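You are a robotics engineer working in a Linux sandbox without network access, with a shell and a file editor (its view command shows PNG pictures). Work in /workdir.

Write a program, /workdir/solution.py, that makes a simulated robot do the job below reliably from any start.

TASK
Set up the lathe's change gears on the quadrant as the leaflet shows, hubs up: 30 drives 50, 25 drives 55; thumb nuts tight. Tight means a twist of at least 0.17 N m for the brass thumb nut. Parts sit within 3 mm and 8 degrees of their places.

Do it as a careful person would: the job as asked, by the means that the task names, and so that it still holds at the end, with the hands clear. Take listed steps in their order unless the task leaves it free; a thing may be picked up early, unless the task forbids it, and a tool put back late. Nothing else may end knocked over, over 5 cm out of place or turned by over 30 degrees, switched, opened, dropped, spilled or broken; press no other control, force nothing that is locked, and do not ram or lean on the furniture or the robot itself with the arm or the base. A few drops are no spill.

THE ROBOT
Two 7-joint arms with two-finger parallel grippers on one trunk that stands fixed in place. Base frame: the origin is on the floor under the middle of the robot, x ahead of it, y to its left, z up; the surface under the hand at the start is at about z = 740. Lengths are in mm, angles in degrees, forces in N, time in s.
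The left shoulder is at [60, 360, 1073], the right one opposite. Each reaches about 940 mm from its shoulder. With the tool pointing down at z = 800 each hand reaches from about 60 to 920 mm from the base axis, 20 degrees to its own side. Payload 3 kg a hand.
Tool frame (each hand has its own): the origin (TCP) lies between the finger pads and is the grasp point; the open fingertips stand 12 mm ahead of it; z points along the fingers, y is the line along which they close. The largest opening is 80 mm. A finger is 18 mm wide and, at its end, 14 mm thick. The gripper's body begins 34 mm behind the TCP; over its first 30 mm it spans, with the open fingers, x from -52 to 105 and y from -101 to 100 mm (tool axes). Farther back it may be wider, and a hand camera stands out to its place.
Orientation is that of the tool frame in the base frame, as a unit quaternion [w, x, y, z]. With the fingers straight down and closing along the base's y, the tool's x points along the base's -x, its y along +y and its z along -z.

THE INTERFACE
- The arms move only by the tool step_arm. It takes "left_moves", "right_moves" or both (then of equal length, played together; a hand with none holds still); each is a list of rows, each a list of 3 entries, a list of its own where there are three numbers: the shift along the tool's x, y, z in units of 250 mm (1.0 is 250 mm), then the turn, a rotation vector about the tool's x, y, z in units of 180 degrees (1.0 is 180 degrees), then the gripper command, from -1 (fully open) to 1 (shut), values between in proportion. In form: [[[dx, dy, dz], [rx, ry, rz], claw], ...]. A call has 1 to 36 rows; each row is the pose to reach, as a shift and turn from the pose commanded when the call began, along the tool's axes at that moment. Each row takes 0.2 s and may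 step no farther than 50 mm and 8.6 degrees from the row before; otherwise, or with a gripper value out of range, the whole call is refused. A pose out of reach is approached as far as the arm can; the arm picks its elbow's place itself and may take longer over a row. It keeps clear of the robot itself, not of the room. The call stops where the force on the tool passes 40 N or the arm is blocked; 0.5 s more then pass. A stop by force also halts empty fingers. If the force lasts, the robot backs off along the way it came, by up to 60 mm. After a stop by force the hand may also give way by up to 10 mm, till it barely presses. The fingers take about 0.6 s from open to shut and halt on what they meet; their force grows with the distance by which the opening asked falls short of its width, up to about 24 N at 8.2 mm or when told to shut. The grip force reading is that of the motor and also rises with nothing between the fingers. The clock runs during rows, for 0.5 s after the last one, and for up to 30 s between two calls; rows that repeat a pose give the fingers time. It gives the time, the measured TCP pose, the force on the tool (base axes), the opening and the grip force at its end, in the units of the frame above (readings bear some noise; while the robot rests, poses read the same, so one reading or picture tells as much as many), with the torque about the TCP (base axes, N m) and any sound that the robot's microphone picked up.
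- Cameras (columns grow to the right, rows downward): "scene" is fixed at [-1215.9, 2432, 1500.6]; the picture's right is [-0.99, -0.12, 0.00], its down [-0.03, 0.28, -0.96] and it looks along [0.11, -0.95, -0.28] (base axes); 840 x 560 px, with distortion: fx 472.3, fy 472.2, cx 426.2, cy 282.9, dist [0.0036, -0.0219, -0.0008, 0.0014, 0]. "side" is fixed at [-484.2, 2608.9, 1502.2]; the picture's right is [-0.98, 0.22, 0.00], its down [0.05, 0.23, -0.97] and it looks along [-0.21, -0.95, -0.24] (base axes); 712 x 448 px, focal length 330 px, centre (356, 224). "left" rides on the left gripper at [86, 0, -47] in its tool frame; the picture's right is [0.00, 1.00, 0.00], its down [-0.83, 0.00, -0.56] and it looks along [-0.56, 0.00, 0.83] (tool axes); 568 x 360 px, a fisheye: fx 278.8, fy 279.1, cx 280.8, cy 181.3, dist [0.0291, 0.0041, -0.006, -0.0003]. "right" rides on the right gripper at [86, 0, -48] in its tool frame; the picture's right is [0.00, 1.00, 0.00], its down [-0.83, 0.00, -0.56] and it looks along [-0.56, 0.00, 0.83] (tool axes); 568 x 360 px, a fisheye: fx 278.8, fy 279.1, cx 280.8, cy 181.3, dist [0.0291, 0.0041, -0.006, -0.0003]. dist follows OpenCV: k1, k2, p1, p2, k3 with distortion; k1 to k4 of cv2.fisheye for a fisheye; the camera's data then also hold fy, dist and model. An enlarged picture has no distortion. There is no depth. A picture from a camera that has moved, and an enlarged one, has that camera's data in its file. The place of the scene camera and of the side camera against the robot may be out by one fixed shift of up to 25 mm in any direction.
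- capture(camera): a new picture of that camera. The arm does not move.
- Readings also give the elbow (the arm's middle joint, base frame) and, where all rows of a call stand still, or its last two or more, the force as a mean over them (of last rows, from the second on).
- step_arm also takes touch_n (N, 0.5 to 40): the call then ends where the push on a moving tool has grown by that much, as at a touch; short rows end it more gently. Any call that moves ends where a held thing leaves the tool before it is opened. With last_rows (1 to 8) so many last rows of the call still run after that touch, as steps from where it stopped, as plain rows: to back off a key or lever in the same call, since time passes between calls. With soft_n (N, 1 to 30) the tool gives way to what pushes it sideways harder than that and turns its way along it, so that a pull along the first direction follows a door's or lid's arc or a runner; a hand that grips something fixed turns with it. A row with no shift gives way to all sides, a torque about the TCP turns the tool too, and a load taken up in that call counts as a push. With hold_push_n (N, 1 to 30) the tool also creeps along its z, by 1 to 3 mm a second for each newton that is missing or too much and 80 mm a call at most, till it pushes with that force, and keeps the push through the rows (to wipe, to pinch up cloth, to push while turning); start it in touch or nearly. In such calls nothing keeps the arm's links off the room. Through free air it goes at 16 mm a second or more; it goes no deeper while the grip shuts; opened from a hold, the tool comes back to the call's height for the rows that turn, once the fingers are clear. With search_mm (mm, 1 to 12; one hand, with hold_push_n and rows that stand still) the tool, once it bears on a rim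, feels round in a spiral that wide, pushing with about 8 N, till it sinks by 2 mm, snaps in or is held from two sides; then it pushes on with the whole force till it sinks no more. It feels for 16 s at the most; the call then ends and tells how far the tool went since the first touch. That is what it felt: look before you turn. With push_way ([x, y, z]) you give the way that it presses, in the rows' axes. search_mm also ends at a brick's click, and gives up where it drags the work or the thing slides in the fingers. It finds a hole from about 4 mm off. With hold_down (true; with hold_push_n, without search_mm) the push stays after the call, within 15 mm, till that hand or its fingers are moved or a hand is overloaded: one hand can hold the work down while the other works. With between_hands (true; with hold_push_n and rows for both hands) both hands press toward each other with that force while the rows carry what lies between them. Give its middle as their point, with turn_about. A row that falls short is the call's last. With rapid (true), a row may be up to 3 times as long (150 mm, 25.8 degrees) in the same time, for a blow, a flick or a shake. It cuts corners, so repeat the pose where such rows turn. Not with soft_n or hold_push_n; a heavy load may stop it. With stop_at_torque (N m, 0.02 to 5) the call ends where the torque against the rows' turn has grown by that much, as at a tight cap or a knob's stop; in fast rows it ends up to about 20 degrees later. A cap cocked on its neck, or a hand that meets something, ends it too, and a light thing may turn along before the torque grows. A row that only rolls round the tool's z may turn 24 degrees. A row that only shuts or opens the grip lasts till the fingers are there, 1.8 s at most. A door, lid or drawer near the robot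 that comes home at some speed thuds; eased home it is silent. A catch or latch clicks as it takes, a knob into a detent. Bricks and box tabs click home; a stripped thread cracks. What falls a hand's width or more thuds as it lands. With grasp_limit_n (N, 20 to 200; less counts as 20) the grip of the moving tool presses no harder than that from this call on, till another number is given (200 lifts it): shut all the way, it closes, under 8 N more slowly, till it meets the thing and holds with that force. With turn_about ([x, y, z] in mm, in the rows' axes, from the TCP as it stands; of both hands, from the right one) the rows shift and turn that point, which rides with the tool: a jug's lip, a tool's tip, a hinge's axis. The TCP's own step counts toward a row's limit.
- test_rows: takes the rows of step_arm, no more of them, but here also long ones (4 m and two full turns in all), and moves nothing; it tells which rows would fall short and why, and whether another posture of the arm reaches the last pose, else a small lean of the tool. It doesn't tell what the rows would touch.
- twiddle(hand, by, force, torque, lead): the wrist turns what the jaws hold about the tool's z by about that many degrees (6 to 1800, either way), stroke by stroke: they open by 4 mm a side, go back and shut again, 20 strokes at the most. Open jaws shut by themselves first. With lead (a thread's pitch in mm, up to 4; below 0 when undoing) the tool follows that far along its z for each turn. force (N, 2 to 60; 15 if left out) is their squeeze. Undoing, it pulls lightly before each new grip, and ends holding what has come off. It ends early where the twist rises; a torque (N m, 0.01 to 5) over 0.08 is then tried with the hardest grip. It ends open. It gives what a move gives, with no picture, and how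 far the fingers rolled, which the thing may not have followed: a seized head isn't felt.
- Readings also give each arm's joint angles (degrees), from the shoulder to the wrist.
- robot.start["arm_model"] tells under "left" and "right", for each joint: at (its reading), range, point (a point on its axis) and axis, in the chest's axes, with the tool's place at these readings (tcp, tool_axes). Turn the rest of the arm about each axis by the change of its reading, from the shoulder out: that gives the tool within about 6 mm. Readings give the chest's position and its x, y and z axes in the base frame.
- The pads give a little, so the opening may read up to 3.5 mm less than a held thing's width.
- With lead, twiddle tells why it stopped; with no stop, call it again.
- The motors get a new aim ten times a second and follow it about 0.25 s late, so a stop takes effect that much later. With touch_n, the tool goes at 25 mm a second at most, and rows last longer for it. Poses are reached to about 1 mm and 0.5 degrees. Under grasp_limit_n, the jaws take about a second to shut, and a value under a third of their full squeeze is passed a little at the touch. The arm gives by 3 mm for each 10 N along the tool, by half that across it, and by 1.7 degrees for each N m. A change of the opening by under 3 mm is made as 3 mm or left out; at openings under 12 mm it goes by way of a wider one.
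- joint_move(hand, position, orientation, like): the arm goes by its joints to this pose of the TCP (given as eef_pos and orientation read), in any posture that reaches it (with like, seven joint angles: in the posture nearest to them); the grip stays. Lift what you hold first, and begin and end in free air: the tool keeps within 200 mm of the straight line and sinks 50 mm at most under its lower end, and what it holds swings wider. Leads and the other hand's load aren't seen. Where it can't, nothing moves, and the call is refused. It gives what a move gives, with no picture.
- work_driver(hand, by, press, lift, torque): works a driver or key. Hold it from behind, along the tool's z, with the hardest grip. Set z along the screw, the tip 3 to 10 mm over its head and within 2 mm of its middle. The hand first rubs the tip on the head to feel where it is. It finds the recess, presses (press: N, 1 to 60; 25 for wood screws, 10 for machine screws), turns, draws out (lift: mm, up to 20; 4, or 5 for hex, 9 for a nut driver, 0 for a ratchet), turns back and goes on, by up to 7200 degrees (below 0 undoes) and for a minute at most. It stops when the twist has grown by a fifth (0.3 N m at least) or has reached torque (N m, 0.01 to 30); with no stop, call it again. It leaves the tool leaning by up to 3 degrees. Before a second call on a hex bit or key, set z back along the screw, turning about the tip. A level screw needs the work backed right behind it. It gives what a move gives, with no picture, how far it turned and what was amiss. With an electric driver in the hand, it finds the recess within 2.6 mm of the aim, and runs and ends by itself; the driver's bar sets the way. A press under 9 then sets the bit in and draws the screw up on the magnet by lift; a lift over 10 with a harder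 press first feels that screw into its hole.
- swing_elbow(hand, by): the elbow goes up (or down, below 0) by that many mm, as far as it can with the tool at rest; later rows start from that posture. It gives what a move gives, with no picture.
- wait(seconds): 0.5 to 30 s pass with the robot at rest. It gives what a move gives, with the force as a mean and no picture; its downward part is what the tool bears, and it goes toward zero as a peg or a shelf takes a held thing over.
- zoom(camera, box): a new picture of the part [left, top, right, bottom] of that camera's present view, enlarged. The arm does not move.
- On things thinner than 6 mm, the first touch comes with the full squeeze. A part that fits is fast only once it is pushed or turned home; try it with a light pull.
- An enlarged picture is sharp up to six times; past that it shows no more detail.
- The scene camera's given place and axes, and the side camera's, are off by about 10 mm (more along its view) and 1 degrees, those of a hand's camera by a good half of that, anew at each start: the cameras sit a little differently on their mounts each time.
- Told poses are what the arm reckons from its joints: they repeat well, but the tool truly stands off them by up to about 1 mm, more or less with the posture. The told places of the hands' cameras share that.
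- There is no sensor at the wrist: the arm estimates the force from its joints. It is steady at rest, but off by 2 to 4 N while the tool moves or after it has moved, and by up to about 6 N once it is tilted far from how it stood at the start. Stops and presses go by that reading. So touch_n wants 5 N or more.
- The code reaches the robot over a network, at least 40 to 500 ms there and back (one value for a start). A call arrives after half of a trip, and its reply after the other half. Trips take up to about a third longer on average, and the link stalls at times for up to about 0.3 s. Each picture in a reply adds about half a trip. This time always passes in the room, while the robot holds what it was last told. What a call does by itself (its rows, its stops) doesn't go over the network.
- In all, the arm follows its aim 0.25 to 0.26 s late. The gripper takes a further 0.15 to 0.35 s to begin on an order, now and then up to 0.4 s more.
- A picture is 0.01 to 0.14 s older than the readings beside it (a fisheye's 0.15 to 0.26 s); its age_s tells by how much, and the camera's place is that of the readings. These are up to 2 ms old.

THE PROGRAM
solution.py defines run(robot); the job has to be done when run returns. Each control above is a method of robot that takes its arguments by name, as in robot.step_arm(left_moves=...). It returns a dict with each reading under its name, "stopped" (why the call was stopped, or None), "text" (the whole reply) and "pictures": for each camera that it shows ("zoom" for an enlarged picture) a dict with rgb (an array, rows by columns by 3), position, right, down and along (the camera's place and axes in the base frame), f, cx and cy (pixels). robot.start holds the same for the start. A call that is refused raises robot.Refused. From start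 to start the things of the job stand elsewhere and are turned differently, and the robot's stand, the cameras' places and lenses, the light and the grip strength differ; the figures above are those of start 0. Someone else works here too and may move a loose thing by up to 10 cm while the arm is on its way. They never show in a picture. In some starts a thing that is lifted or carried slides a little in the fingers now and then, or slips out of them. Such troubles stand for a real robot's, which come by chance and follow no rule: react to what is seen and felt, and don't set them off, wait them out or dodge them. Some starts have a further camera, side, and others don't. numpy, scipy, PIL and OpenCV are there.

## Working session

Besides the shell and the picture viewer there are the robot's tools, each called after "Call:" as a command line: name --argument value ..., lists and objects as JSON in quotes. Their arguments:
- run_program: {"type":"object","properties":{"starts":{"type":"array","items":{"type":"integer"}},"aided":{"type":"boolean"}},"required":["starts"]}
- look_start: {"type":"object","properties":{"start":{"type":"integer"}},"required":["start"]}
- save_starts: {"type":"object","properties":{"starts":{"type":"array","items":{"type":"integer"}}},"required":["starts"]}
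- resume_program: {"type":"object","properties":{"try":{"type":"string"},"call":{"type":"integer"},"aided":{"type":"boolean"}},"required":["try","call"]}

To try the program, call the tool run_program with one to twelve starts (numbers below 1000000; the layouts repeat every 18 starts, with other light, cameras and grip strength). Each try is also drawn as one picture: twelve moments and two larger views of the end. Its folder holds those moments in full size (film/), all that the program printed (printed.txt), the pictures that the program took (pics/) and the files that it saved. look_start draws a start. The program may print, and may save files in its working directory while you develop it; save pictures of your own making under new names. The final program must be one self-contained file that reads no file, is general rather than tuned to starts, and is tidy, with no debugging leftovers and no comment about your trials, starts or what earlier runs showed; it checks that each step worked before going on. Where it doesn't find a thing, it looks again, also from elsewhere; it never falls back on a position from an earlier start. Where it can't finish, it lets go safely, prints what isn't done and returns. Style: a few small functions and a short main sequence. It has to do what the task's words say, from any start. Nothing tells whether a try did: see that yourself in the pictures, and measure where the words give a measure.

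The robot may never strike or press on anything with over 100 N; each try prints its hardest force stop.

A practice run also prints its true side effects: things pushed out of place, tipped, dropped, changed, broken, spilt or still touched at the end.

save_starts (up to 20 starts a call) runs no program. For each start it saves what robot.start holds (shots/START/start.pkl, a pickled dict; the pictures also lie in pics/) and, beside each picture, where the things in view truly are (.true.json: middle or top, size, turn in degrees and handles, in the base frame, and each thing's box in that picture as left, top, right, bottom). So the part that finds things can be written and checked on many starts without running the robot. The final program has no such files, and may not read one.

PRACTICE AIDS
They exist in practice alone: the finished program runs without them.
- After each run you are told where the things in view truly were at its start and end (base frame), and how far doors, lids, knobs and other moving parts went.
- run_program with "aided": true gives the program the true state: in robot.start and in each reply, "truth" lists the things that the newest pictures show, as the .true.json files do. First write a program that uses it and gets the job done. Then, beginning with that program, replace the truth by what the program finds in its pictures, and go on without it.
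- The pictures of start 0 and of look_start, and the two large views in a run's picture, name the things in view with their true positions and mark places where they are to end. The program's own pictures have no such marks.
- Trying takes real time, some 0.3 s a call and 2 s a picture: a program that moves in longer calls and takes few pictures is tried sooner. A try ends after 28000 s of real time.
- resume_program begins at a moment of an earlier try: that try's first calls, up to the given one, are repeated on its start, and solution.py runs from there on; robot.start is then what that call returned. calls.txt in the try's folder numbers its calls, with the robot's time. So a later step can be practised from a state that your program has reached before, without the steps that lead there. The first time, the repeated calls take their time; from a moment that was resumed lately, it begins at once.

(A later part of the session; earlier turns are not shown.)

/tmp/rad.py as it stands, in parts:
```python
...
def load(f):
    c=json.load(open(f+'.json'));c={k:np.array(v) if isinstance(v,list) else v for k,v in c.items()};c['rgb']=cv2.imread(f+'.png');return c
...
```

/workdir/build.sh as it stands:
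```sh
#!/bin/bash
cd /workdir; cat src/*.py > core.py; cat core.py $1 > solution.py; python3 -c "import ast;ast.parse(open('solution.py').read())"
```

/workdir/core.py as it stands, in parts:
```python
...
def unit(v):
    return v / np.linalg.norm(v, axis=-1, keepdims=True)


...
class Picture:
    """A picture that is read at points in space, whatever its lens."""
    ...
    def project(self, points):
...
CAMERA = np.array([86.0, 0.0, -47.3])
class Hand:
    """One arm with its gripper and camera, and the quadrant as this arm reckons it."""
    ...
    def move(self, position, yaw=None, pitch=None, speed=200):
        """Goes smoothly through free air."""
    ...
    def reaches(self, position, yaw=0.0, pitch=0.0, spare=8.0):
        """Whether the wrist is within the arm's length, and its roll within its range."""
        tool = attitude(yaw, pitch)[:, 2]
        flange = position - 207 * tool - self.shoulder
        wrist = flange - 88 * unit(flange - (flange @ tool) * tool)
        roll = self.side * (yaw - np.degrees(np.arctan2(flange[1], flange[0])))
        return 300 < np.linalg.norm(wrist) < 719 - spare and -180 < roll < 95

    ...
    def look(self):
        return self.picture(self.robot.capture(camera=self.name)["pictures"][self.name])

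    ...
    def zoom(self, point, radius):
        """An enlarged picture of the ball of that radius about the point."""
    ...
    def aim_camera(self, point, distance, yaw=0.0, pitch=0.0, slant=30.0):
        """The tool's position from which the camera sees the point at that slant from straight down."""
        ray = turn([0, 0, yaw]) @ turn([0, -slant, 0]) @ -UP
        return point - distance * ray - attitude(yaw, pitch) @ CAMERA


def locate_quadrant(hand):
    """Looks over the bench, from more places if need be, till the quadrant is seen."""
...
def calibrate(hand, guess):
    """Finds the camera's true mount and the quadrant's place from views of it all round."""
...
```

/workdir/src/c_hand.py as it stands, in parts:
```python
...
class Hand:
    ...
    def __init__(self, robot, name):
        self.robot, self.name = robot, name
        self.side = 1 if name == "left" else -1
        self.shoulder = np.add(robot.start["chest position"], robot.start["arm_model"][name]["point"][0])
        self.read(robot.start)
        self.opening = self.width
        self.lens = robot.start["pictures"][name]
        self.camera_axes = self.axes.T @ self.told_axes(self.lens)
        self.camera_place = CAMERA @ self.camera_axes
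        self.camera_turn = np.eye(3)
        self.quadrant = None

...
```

```bash
cd /workdir && mkdir -p dev && cat > dev/t_survey.py <<'E'

import pickle, time
np.set_printoptions(suppress=True,precision=2,linewidth=200)
def pack(p):
    import copy
    q=copy.copy(p); q.image=p.image.astype(np.uint8); return q.__dict__
def run(robot):
    truth={}
    def note(o):
        t=o.get('truth') or []
        if isinstance(t,dict): t=[x for v in t.values() for x in (v['things'] if isinstance(v,dict) else v)]
        for x in t: truth[(x['name'],tuple(x['centre'][:2]))]=x
    note(robot.start)
    hands=[Hand(robot,'left'),Hand(robot,'right')]
    for h in hands: h.move([430,330*h.side,1030],0,0)
    data=[]
    for h in hands:
        t=time.process_time()
        g=locate_quadrant(h)
        views,res=calibrate(h,g)
        print(h.name,len(views),'q',h.quadrant.centre,round(h.quadrant.yaw,2),'cam',h.camera_place-CAMERA@h.camera_axes,Rotation.from_matrix(h.camera_turn).as_rotvec(degrees=True),'med',np.median(np.abs(res[res!=0])).round(3),'t',round(time.process_time()-t,1))
        h.move([620,170*h.side,1010],0,25)
        data.append(('survey',h.name,pack(h.look()),h.quadrant.__dict__))
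        for x in truth.values():
            if any(k in x['name'] for k in('tooth','spacer','nut','washer')) and x['centre'][1]*h.side>0:
                data.append(('far',h.name,pack(h.zoom(np.array(x['centre']),55)),x))
        h.move([430,330*h.side,1030],0,0)
    pickle.dump(data,open('data.pkl','wb'))
E
./build.sh dev/t_survey.py; python3 -c "
import pickle
d=pickle.load(open('shots/0/start.pkl','rb')); print(d.keys())"
```

```text
dict_keys(['stopped', 'text', 'time_s', 'left_eef_pos', 'left_orientation', 'left_ft_force', 'left_torque', 'left_gripper_width', 'left_grasp_force', 'left_joint angles', 'left_elbow', 'right_eef_pos', 'right_orientation', 'right_ft_force', 'right_torque', 'right_gripper_width', 'right_grasp_force', 'right_joint angles', 'right_elbow', 'chest position', 'chest axes', 'pictures', 'arm_model'])
```

Call:
run_program --starts '[3]' --aided true

```text
start 3: the program ran to its end; ended at 82 s after 51 calls; force stops 0; side effects: none; picture: runs/012_start3/film.png
truly, at the start (base frame, mm): twenty five tooth gear middle [776.0, -124.0, 757.0], turned -70.0 degrees; thirty tooth gear middle [529.0, 204.0, 756.0], turned -91.0 degrees; fifty tooth gear middle [734.0, 274.0, 757.0], turned 143.0 degrees; fifty five tooth gear middle [740.0, -195.0, 757.0], turned -90.0 degrees; bronze spacer middle [689.0, 198.0, 757.0], turned -36.0 degrees; bronze spacer middle [629.0, 345.0, 757.0], turned -117.0 degrees; black stud washer middle [585.0, 260.0, 759.0], turned -90.0 degrees; black stud washer middle [585.0, 200.0, 759.0], turned -90.0 degrees; black stud washer middle [585.0, 140.0, 759.0], turned -90.0 degrees; brass thumb nut middle [470.0, 45.0, 746.0], turned -22.0 degrees; brass thumb nut middle [557.0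, -131.0, 755.0], turned 19.0 degrees; brass thumb nut middle [525.0, 110.0, 751.0], turned -50.0 degrees; forty tooth gear middle [645.0, -195.0, 757.0], turned -90.0 degrees; gear quadrant middle [690.0, 55.0, 790.0], turned -90.0 degrees; gear kit board middle [670.0, 55.0, 751.0], turned -90.0 degrees; yellow duster middle [678.0, 525.0, 766.0], its own corners [[653.0, 480.0, 741.0], [568.0, 539.0, 744.0], [713.0, 518.0, 810.0], [729.0, 438.0, 747.0]], 19% lying open
truly, at the end (base frame, mm): twenty five tooth gear middle [776.0, -124.0, 757.0], turned -70.0 degrees; thirty tooth gear middle [529.0, 204.0, 756.0], turned -91.0 degrees; fifty tooth gear middle [734.0, 274.0, 757.0], turned 143.0 degrees; fifty five tooth gear middle [740.0, -195.0, 757.0], turned -90.0 degrees; bronze spacer middle [689.0, 198.0, 757.0], turned -36.0 degrees; bronze spacer middle [629.0, 345.0, 757.0], turned -117.0 degrees; black stud washer middle [585.0, 260.0, 759.0], turned -90.0 degrees; black stud washer middle [585.0, 200.0, 759.0], turned -90.0 degrees; black stud washer middle [585.0, 140.0, 759.0], turned -90.0 degrees; brass thumb nut middle [470.0, 45.0, 746.0], turned -22.0 degrees; brass thumb nut middle [557.0, -131.0, 755.0], turned 19.0 degrees; brass thumb nut middle [525.0, 110.0, 751.0], turned -50.0 degrees; forty tooth gear middle [645.0, -195.0, 757.0], turned -90.0 degrees; yellow duster middle [678.0, 525.0, 766.0], its own corners [[653.0, 480.0, 741.0], [568.0, 539.0, 744.0], [713.0, 518.0, 810.0], [729.0, 438.0, 747.0]], 19% lying open
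left 6 q [690.39  56.36 763.74] 0.16 cam [-6.41  5.93  0.9 ] [-0.17 -0.11 -0.04] med 0.138 t 6.3
right 6 q [689.69  55.51 763.59] 0.18 cam [-2.   -0.72  6.26] [ 0.59  0.37 -0.16] med 0.106 t 5.7
```

```bash
cd /workdir && cat > dev/util.py <<'E'
import sys,pickle,glob,time,json
sys.path.insert(0,'/workdir')
from core import *
np.set_printoptions(suppress=True,precision=2,linewidth=220)
def unpack(d):
    p=Picture.__new__(Picture); p.__dict__.update(d); p.image=p.image.astype(np.float32); return p
def tile(ims,out,cols=4,size=400,labels=None):
    h=int(size*ims[0].shape[0]/ims[0].shape[1])
    ims=[cv2.resize(np.clip(i,0,255).astype(np.uint8),(size,h),interpolation=cv2.INTER_AREA if i.shape[1]>size else cv2.INTER_CUBIC) for i in ims]
    ims=[i if i.ndim==3 else np.dstack([i]*3) for i in ims]
    if labels:
        for i,l in zip(ims,labels):
            for k,t in enumerate(str(l).split('\n')): cv2.putText(i,t,(3,14+14*k),0,0.42,(255,255,0),1,cv2.LINE_AA)
    while len(ims)%cols: ims.append(np.zeros_like(ims[0]))
    cv2.imwrite('/workdir/my/'+out,np.vstack([np.hstack(ims[i:i+cols]) for i in range(0,len(ims),cols)])[...,::-1])
def draw(p,pts,col=(255,0,0),im=None,r=1):
    im=p.image.astype(np.uint8).copy() if im is None else im
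    for u in p.project(pts):
        if np.all(np.abs(u)<5000): cv2.circle(im,(int(u[0]*16),int(u[1]*16)),16*r,col,-1,cv2.LINE_AA,4)
    return im
E
cat > /tmp/v.py <<'E'
import sys; sys.path.insert(0,'/workdir/dev')
from util import *
D=pickle.load(open('runs/012_start3/data.pkl','rb'))
tile([d[2]['image'] for d in D if d[0]=='survey'],'a.png',2,800)
tile([d[2]['image'] for d in D if d[0]=='far'],'b.png',5,330,[d[3]['name'] for d in D if d[0]=='far'])
E
python3 /tmp/v.py
```

```text
(no output)
```

View /workdir/my/a.png

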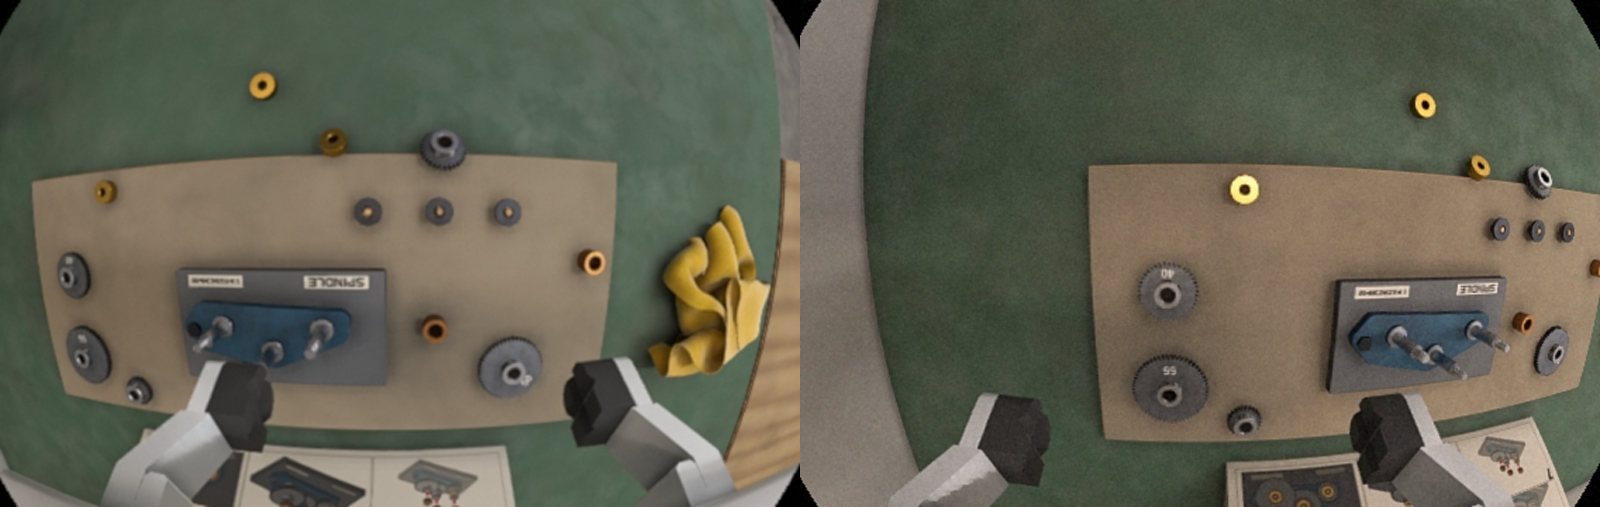

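View /workdir/my/b.png

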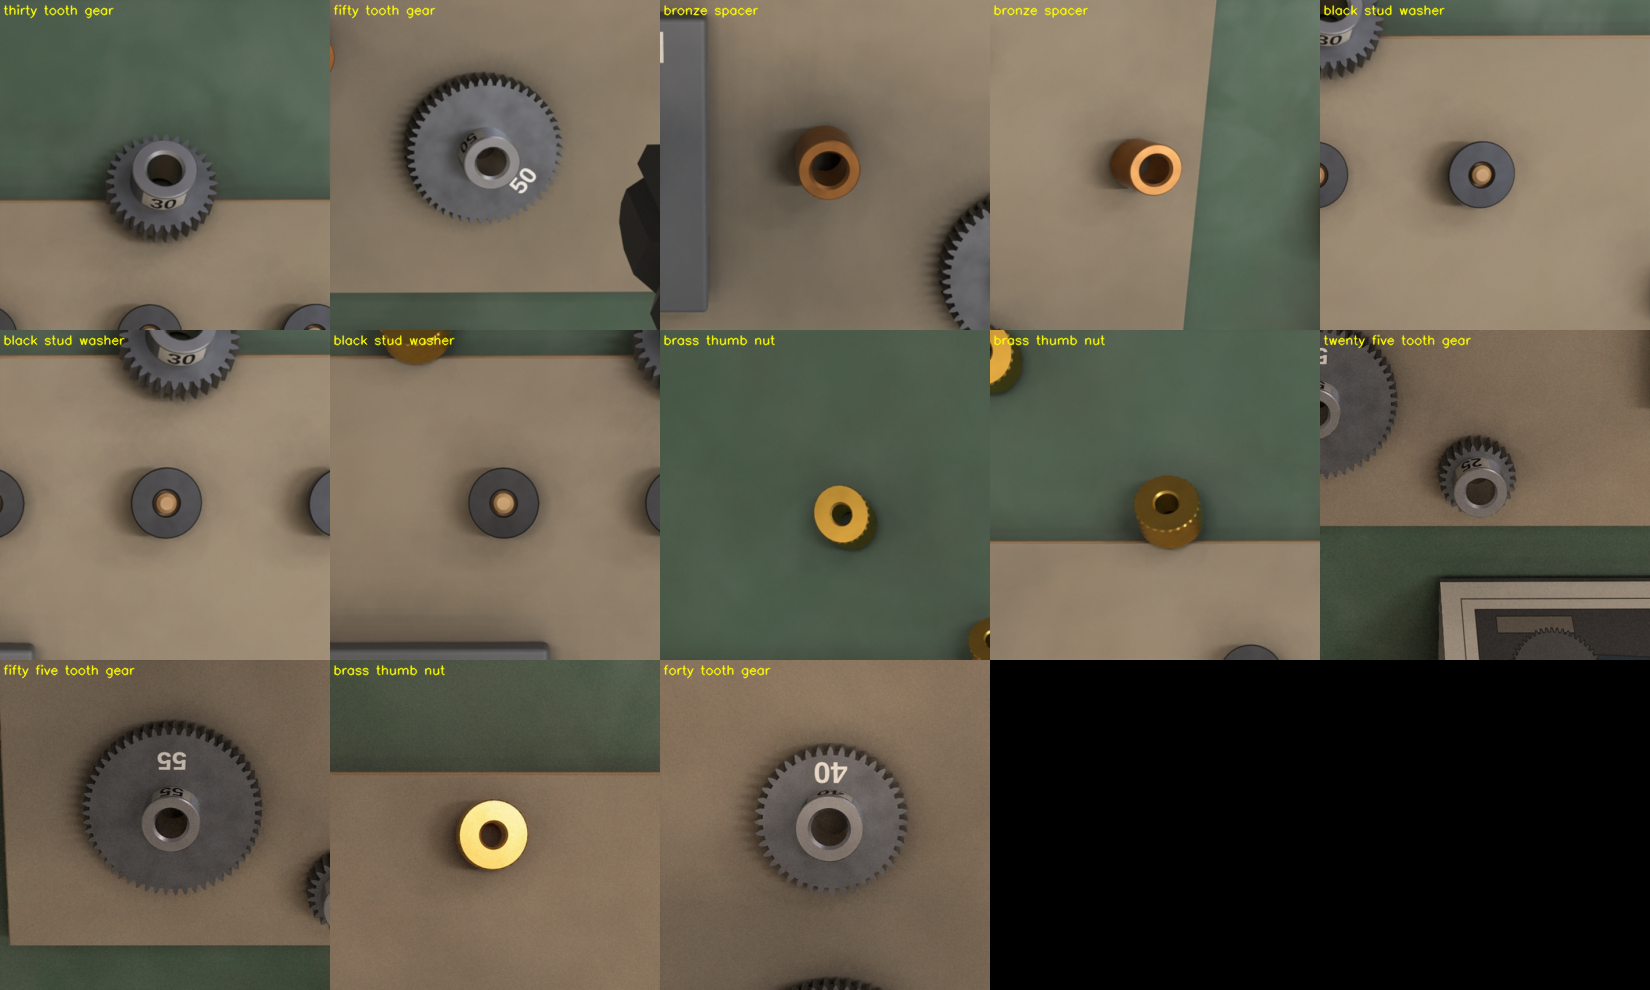

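```bash
cd /workdir
cat > dev/t_survey.py <<'E'

import pickle, time
np.set_printoptions(suppress=True,precision=2,linewidth=200)
def pack(p):
    import copy
    q=copy.copy(p); q.image=p.image.astype(np.uint8); return q.__dict__
def run(robot):
    truth={}
    def note(o):
        t=o.get('truth') or []
        if isinstance(t,dict): t=[x for v in t.values() for x in (v['things'] if isinstance(v,dict) else v)]
        for x in t: truth[(x['name'],tuple(x['centre'][:2]))]=x
    note(robot.start)
    hands=[Hand(robot,'left'),Hand(robot,'right')]
    for h in hands: h.move([430,330*h.side,1030],0,0)
    data=[]
    for h in hands:
        t=time.process_time()
        g=locate_quadrant(h)
        views,res=calibrate(h,g)
        print(h.name,len(views),'q',h.quadrant.centre,round(h.quadrant.yaw,2),'cam',h.camera_place-CAMERA@h.camera_axes,Rotation.from_matrix(h.camera_turn).as_rotvec(degrees=True),'med',np.median(np.abs(res[res!=0])).round(3),'t',round(time.process_time()-t,1))
        mine=[x for x in truth.values() if any(k in x['name'] for k in('tooth','spacer','nut','washer')) and (x['centre'][1]-20)*h.side>0]
        for X in (720,500):
            h.move([X,170*h.side,1000],0,15)
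            data.append(('survey',h.name,pack(h.look()),h.quadrant.__dict__))
            for x in mine:
                if (x['centre'][0]>600)==(X>600):
                    data.append(('far',h.name,pack(h.zoom(np.array(x['centre']),55)),x))
        for x in mine:
            if 'washer' in x['name'] and x['centre'][1]<h.quadrant.centre[1]+180: continue
            c=np.array(x['centre']); toward=np.degrees(np.arctan2(*(c-h.shoulder)[1::-1]))
            pair=[]
            for yaw,slant,d in((toward-20,10,190),(toward+20,35,180)):
                place=h.aim_camera(c,d,yaw,0,slant)
                while not h.reaches(place,yaw,0,15): place-=5*unit((place-h.shoulder)*[1,1,0])
                h.move(place,yaw,0)
                pair.append(pack(h.zoom(c,x['size'][0]/2+10)))
            data.append(('near',h.name,pair,x))
        h.move([430,330*h.side,1030],0,0)
    pickle.dump(data,open('data.pkl','wb'))
E
./build.sh dev/t_survey.py
```

```text
(no output)
```

Call:
run_program --starts '[21,23,30,31,35]' --aided true

```text
start 21: the program ran to its end; ended at 175 s after 99 calls; force stops 0; side effects: none; picture: runs/013_start21/film.png
truly, at the start (base frame, mm): twenty five tooth gear middle [776.0, -124.0, 757.0], turned -70.0 degrees; thirty tooth gear middle [529.0, 204.0, 756.0], turned -91.0 degrees; fifty tooth gear middle [734.0, 274.0, 757.0], turned 143.0 degrees; fifty five tooth gear middle [740.0, -195.0, 757.0], turned -90.0 degrees; bronze spacer middle [689.0, 198.0, 757.0], turned -36.0 degrees; bronze spacer middle [629.0, 345.0, 757.0], turned -117.0 degrees; black stud washer middle [585.0, 260.0, 759.0], turned -90.0 degrees; black stud washer middle [585.0, 200.0, 759.0], turned -90.0 degrees; black stud washer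 middle [585.0, 140.0, 759.0], turned -90.0 degrees; brass thumb nut middle [470.0, 45.0, 746.0], turned -22.0 degrees; brass thumb nut middle [557.0, -131.0, 755.0], turned 19.0 degrees; brass thumb nut middle [525.0, 110.0, 751.0], turned -50.0 degrees; forty tooth gear middle [645.0, -195.0, 757.0], turned -90.0 degrees; gear quadrant middle [690.0, 55.0, 790.0], turned -90.0 degrees; gear kit board middle [670.0, 55.0, 751.0], turned -90.0 degrees
truly, at the end (base frame, mm): twenty five tooth gear middle [776.0, -124.0, 757.0], turned -70.0 degrees; thirty tooth gear middle [529.0, 204.0, 756.0], turned -91.0 degrees; fifty tooth gear middle [734.0, 274.0, 757.0], turned 143.0 degrees; fifty five tooth gear middle [740.0, -195.0, 757.0], turned -90.0 degrees; bronze spacer middle [689.0, 198.0, 757.0], turned -36.0 degrees; bronze spacer middle [629.0, 345.0, 757.0], turned -117.0 degrees; black stud washer middle [585.0, 260.0, 759.0], turned -90.0 degrees; black stud washer middle [585.0, 200.0, 759.0], turned -90.0 degrees; black stud washer middle [585.0, 140.0, 759.0], turned -90.0 degrees; brass thumb nut middle [470.0, 45.0, 746.0], turned -22.0 degrees; brass thumb nut middle [557.0, -131.0, 755.0], turned 19.0 degrees; brass thumb nut middle [525.0, 110.0, 751.0], turned -50.0 degrees; forty tooth gear middle [645.0, -195.0, 757.0], turned -90.0 degrees; yellow duster middle [678.0, 525.0, 766.0], its own corners [[653.0, 480.0, 741.0], [568.0, 539.0, 744.0], [713.0, 518.0, 810.0], [729.0, 438.0, 747.0]], 19% lying open
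left 6 q [690.22  55.13 763.8 ] -0.13 cam [0.41 2.87 0.23] [ 0.74 -0.19 -0.33] med 0.141 t 6.6
right 6 q [690.3   54.67 763.62] -0.21 cam [ 0.81 -0.1  -6.68] [-0.03 -0.13  0.57] med 0.093 t 5.6

start 23: the program crashed; ended at 0 s after 1 calls; force stops 0; side effects: none; picture: runs/013_start23/film.png
truly, at the start (base frame, mm): twenty five tooth gear middle [718.0, -132.0, 757.0], turned -61.0 degrees; thirty tooth gear middle [667.0, 355.0, 757.0], turned 151.0 degrees; fifty tooth gear middle [823.0, 330.0, 757.0], turned -155.0 degrees; fifty five tooth gear middle [808.0, -235.0, 757.0], turned 115.0 degrees; bronze spacer middle [825.0, 160.0, 757.0], turned 137.0 degrees; bronze spacer middle [823.0, 109.0, 757.0], turned 173.0 degrees; black stud washer middle [635.0, 260.0, 759.0], turned -90.0 degrees; black stud washer middle [635.0, 200.0, 759.0], turned -90.0 degrees; black stud washer middle [635.0, 140.0, 759.0], turned -90.0 degrees; brass thumb nut middle [596.0, 97.0, 755.0], turned 170.0 degrees; brass thumb nut middle [571.0, -112.0, 746.0], turned 108.0 degrees; brass thumb nut middle [545.0, 22.0, 746.0], turned 65.0 degrees; gear quadrant middle [740.0, 55.0, 790.0], turned -90.0 degrees; gear kit board middle [720.0, 55.0, 751.0], turned -90.0 degrees; yellow duster middle [728.0, 525.0, 766.0], its own corners [[703.0, 480.0, 741.0], [618.0, 539.0, 744.0], [763.0, 518.0, 810.0], [779.0, 438.0, 747.0]], 19% lying open; forty tooth gear middle [695.0, -195.0, 757.0], turned -90.0 degrees
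truly, at the end (base frame, mm): twenty five tooth gear middle [718.0, -132.0, 757.0], turned -61.0 degrees; thirty tooth gear middle [667.0, 355.0, 757.0], turned 151.0 degrees; fifty tooth gear middle [823.0, 330.0, 757.0], turned -155.0 degrees; fifty five tooth gear middle [808.0, -235.0, 757.0], turned 115.0 degrees; bronze spacer middle [825.0, 160.0, 757.0], turned 137.0 degrees; bronze spacer middle [823.0, 109.0, 757.0], turned 173.0 degrees; black stud washer middle [635.0, 260.0, 759.0], turned -90.0 degrees; black stud washer middle [635.0, 200.0, 759.0], turned -90.0 degrees; black stud washer middle [635.0, 140.0, 759.0], turned -90.0 degrees; brass thumb nut middle [596.0, 97.0, 755.0], turned 170.0 degrees; brass thumb nut middle [571.0, -112.0, 746.0], turned 108.0 degrees; brass thumb nut middle [545.0, 22.0, 746.0], turned 65.0 degrees; gear quadrant middle [740.0, 55.0, 790.0], turned -90.0 degrees; gear kit board middle [720.0, 55.0, 751.0], turned -90.0 degrees; yellow duster middle [728.0, 525.0, 766.0], its own corners [[703.0, 480.0, 741.0], [618.0, 539.0, 744.0], [763.0, 518.0, 810.0], [779.0, 438.0, 747.0]], 19% lying open; forty tooth gear middle [695.0, -195.0, 757.0], turned -90.0 degrees
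Traceback (most recent call last):
  File "solution.py", line 426, in run
    for h in hands: h.move([430,330*h.side,1030],0,0)
                    ~~~~~~^^^^^^^^^^^^^^^^^^^^^^^^^^^
  File "solution.py", line 326, in move
    if self.play([(pose[:3], attitude(*pose[3:])) for pose in path]):
       ~~~~~~~~~^^^^^^^^^^^^^^^^^^^^^^^^^^^^^^^^^^^^^^^^^^^^^^^^^^^^
  File "solution.py", line 310, in play
    stopped = self.read(self.robot.step_arm(**{self.name + "_moves": rows}, **options))["stopped"]
                        ~~~~~~~~~~~~~~~~~~~^^^^^^^^^^^^^^^^^^^^^^^^^^^^^^^^^^^^^^^^^^^
Refused: -1.0025 is not a number from -1 to 1

start 30: the program ran to its end; ended at 150 s after 99 calls; force stops 0; side effects: none; picture: runs/013_start30/film.png
truly, at the start (base frame, mm): twenty five tooth gear middle [658.0, -227.0, 757.0], turned -79.0 degrees; thirty tooth gear middle [653.0, 180.0, 757.0], turned -89.0 degrees; fifty tooth gear middle [748.0, 196.0, 757.0], turned 96.0 degrees; fifty five tooth gear middle [736.0, -320.0, 757.0], turned 2.0 degrees; bronze spacer middle [667.0, 257.0, 757.0], turned -40.0 degrees; bronze spacer middle [591.0, 222.0, 757.0], turned 63.0 degrees; black stud washer middle [585.0, 160.0, 759.0], turned -90.0 degrees; black stud washer middle [585.0, 100.0, 759.0], turned -90.0 degrees; black stud washer middle [585.0, 40.0, 759.0], turned -90.0 degrees; brass thumb nut middle [505.0, -114.0, 746.0], turned -40.0 degrees; brass thumb nut middle [530.0, 0.0, 752.0], turned -126.0 degrees; brass thumb nut middle [588.0, -258.0, 755.0], turned 136.0 degrees; yellow duster middle [678.0, 425.0, 766.0], its own corners [[654.0, 379.0, 741.0], [568.0, 439.0, 744.0], [713.0, 418.0, 810.0], [729.0, 338.0, 747.0]], 19%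 lying open; gear quadrant middle [690.0, -45.0, 790.0], turned -90.0 degrees; gear kit board middle [670.0, -45.0, 751.0], turned -90.0 degrees; forty tooth gear middle [645.0, -295.0, 757.0], turned -90.0 degrees
truly, at the end (base frame, mm): twenty five tooth gear middle [658.0, -227.0, 757.0], turned -79.0 degrees; thirty tooth gear middle [653.0, 180.0, 757.0], turned -89.0 degrees; fifty tooth gear middle [748.0, 196.0, 757.0], turned 96.0 degrees; fifty five tooth gear middle [736.0, -320.0, 757.0], turned 2.0 degrees; bronze spacer middle [667.0, 257.0, 757.0], turned -40.0 degrees; bronze spacer middle [591.0, 222.0, 757.0], turned 63.0 degrees; black stud washer middle [585.0, 160.0, 759.0], turned -90.0 degrees; black stud washer middle [585.0, 100.0, 759.0], turned -90.0 degrees; black stud washer middle [585.0, 40.0, 759.0], turned -90.0 degrees; brass thumb nut middle [505.0, -114.0, 746.0], turned -40.0 degrees; brass thumb nut middle [530.0, 0.0, 752.0], turned -126.0 degrees; brass thumb nut middle [588.0, -258.0, 755.0], turned 136.0 degrees; forty tooth gear middle [645.0, -295.0, 757.0], turned -90.0 degrees; yellow duster middle [678.0, 425.0, 766.0], its own corners [[654.0, 379.0, 741.0], [568.0, 439.0, 744.0], [713.0, 418.0, 810.0], [729.0, 338.0, 747.0]], 19% lying open
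left 6 q [689.91 -45.1  763.43] 0.04 cam [-3.2  -1.86 -8.19] [ 0.19  0.63 -0.08] med 0.106 t 6.4
right 6 q [689.77 -45.24 763.44] 0.22 cam [ 0.07  3.05 -2.46] [ 0.03  0.34 -0.41] med 0.145 t 6.2

start 31: the program crashed; ended at 0 s after 1 calls; force stops 0; side effects: none; picture: runs/013_start31/film.png
truly, at the start (base frame, mm): twenty five tooth gear middle [713.0, -89.0, 757.0], turned -18.0 degrees; thirty tooth gear middle [774.0, 201.0, 757.0], turned -138.0 degrees; fifty tooth gear middle [586.0, 360.0, 757.0], turned 128.0 degrees; fifty five tooth gear middle [740.0, -195.0, 757.0], turned -90.0 degrees; bronze spacer middle [498.0, 183.0, 748.0], turned -25.0 degrees; bronze spacer middle [752.0, 345.0, 757.0], turned 82.0 degrees; black stud washer middle [585.0, 260.0, 759.0], turned -90.0 degrees; black stud washer middle [585.0, 200.0, 759.0], turned -90.0 degrees; black stud washer middle [585.0, 140.0, 759.0], turned -90.0 degrees; brass thumb nut middle [527.0, -154.0, 751.0], turned 105.0 degrees; brass thumb nut middle [501.0, 87.0, 746.0], turned -99.0 degrees; brass thumb nut middle [507.0, 20.0, 746.0], turned -86.0 degrees; forty tooth gear middle [645.0, -195.0, 757.0], turned -90.0 degrees; gear quadrant middle [690.0, 55.0, 790.0], turned -90.0 degrees; gear kit board middle [670.0, 55.0, 751.0], turned -90.0 degrees; gear leaflet middle [920.0, 55.0, 873.0], turned -90.0 degrees
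truly, at the end (base frame, mm): twenty five tooth gear middle [713.0, -89.0, 757.0], turned -18.0 degrees; thirty tooth gear middle [774.0, 201.0, 757.0], turned -138.0 degrees; fifty tooth gear middle [586.0, 360.0, 757.0], turned 128.0 degrees; fifty five tooth gear middle [740.0, -195.0, 757.0], turned -90.0 degrees; bronze spacer middle [498.0, 183.0, 748.0], turned -25.0 degrees; bronze spacer middle [752.0, 345.0, 757.0], turned 82.0 degrees; black stud washer middle [585.0, 260.0, 759.0], turned -90.0 degrees; black stud washer middle [585.0, 200.0, 759.0], turned -90.0 degrees; black stud washer middle [585.0, 140.0, 759.0], turned -90.0 degrees; brass thumb nut middle [527.0, -154.0, 751.0], turned 105.0 degrees; brass thumb nut middle [501.0, 87.0, 746.0], turned -99.0 degrees; brass thumb nut middle [507.0, 20.0, 746.0], turned -86.0 degrees; forty tooth gear middle [645.0, -195.0, 757.0], turned -90.0 degrees; gear quadrant middle [690.0, 55.0, 790.0], turned -90.0 degrees; gear kit board middle [670.0, 55.0, 751.0], turned -90.0 degrees; gear leaflet middle [920.0, 55.0, 873.0], turned -90.0 degrees
Traceback (most recent call last):
  File "solution.py", line 426, in run
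    for h in hands: h.move([430,330*h.side,1030],0,0)
                    ~~~~~~^^^^^^^^^^^^^^^^^^^^^^^^^^^
  File "solution.py", line 326, in move
    if self.play([(pose[:3], attitude(*pose[3:])) for pose in path]):
       ~~~~~~~~~^^^^^^^^^^^^^^^^^^^^^^^^^^^^^^^^^^^^^^^^^^^^^^^^^^^^
  File "solution.py", line 310, in play
    stopped = self.read(self.robot.step_arm(**{self.name + "_moves": rows}, **options))["stopped"]
                        ~~~~~~~~~~~~~~~~~~~^^^^^^^^^^^^^^^^^^^^^^^^^^^^^^^^^^^^^^^^^^^
Refused: -1.0025 is not a number from -1 to 1

start 35: the program ran to its end; ended at 140 s after 99 calls; force stops 0; side effects: none; picture: runs/013_start35/film.png
truly, at the start (base frame, mm): twenty five tooth gear middle [781.0, 1.0, 757.0], turned 156.0 degrees; thirty tooth gear middle [782.0, 248.0, 757.0], turned 155.0 degrees; fifty tooth gear middle [766.0, 345.0, 757.0], turned -77.0 degrees; fifty five tooth gear middle [740.0, -195.0, 757.0], turned -90.0 degrees; bronze spacer middle [625.0, 336.0, 757.0], turned 43.0 degrees; bronze spacer middle [627.0, 226.0, 757.0], turned -170.0 degrees; black stud washer middle [585.0, 260.0, 759.0], turned -90.0 degrees; black stud washer middle [585.0, 200.0, 759.0], turned -90.0 degrees; black stud washer middle [585.0, 140.0, 759.0], turned -90.0 degrees; brass thumb nut middle [591.0, 71.0, 755.0], turned -23.0 degrees; brass thumb nut middle [583.0, 9.0, 755.0], turned 29.0 degrees; brass thumb nut middle [525.0, -146.0, 751.0], turned -177.0 degrees; forty tooth gear middle [645.0, -195.0, 757.0], turned -90.0 degrees; gear quadrant middle [690.0, 55.0, 790.0], turned -90.0 degrees; gear kit board middle [670.0, 55.0, 751.0], turned -90.0 degrees; yellow duster middle [678.0, 525.0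, 766.0], its own corners [[654.0, 479.0, 741.0], [568.0, 539.0, 744.0], [713.0, 518.0, 810.0], [729.0, 438.0, 747.0]], 19% lying open
truly, at the end (base frame, mm): twenty five tooth gear middle [781.0, 1.0, 757.0], turned 156.0 degrees; thirty tooth gear middle [782.0, 248.0, 757.0], turned 155.0 degrees; fifty tooth gear middle [766.0, 345.0, 757.0], turned -77.0 degrees; fifty five tooth gear middle [740.0, -195.0, 757.0], turned -90.0 degrees; bronze spacer middle [625.0, 336.0, 757.0], turned 43.0 degrees; bronze spacer middle [627.0, 226.0, 757.0], turned -170.0 degrees; black stud washer middle [585.0, 260.0, 759.0], turned -90.0 degrees; black stud washer middle [585.0, 200.0, 759.0], turned -90.0 degrees; black stud washer middle [585.0, 140.0, 759.0], turned -90.0 degrees; brass thumb nut middle [591.0, 71.0, 755.0], turned -23.0 degrees; brass thumb nut middle [583.0, 9.0, 755.0], turned 29.0 degrees; brass thumb nut middle [525.0, -146.0, 751.0], turned -177.0 degrees; forty tooth gear middle [645.0, -195.0, 757.0], turned -90.0 degrees; yellow duster middle [678.0, 525.0, 766.0], its own corners [[654.0, 479.0, 741.0], [568.0, 539.0, 744.0], [713.0, 518.0, 810.0], [729.0, 438.0, 747.0]], 19% lying open
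left 6 q [689.88  55.41 763.56] 0.03 cam [-4.09  0.29  0.31] [-0.27  0.28 -0.01] med 0.11 t 6.1
right 6 q [689.77  54.85 763.43] -0.0 cam [ -4.62   0.06 -13.65] [-0.38  0.05 -0.14] med 0.132 t 6.2
```

```bash
cd /workdir && sed -i 's/self.opening = self.width$/self.opening = 80.0/' src/c_hand.py && cat > /tmp/v.py <<'E'
import sys; sys.path.insert(0,'/workdir/dev')
from util import *
D=pickle.load(open('runs/013_start21/data.pkl','rb'))+pickle.load(open('runs/013_start30/data.pkl','rb'))
N=[d for d in D if d[0]=='near' and ('nut' in d[3]['name'] or d[3]['tilt'] or 'twenty' in d[3]['name'])]
tile([p['image'] for d in N for p in d[2]],'b.png',6,300,[d[3]['name']+str(d[3]['tilt']) for d in N for p in d[2]])
E
python3 /tmp/v.py
```

```text
(no output)
```

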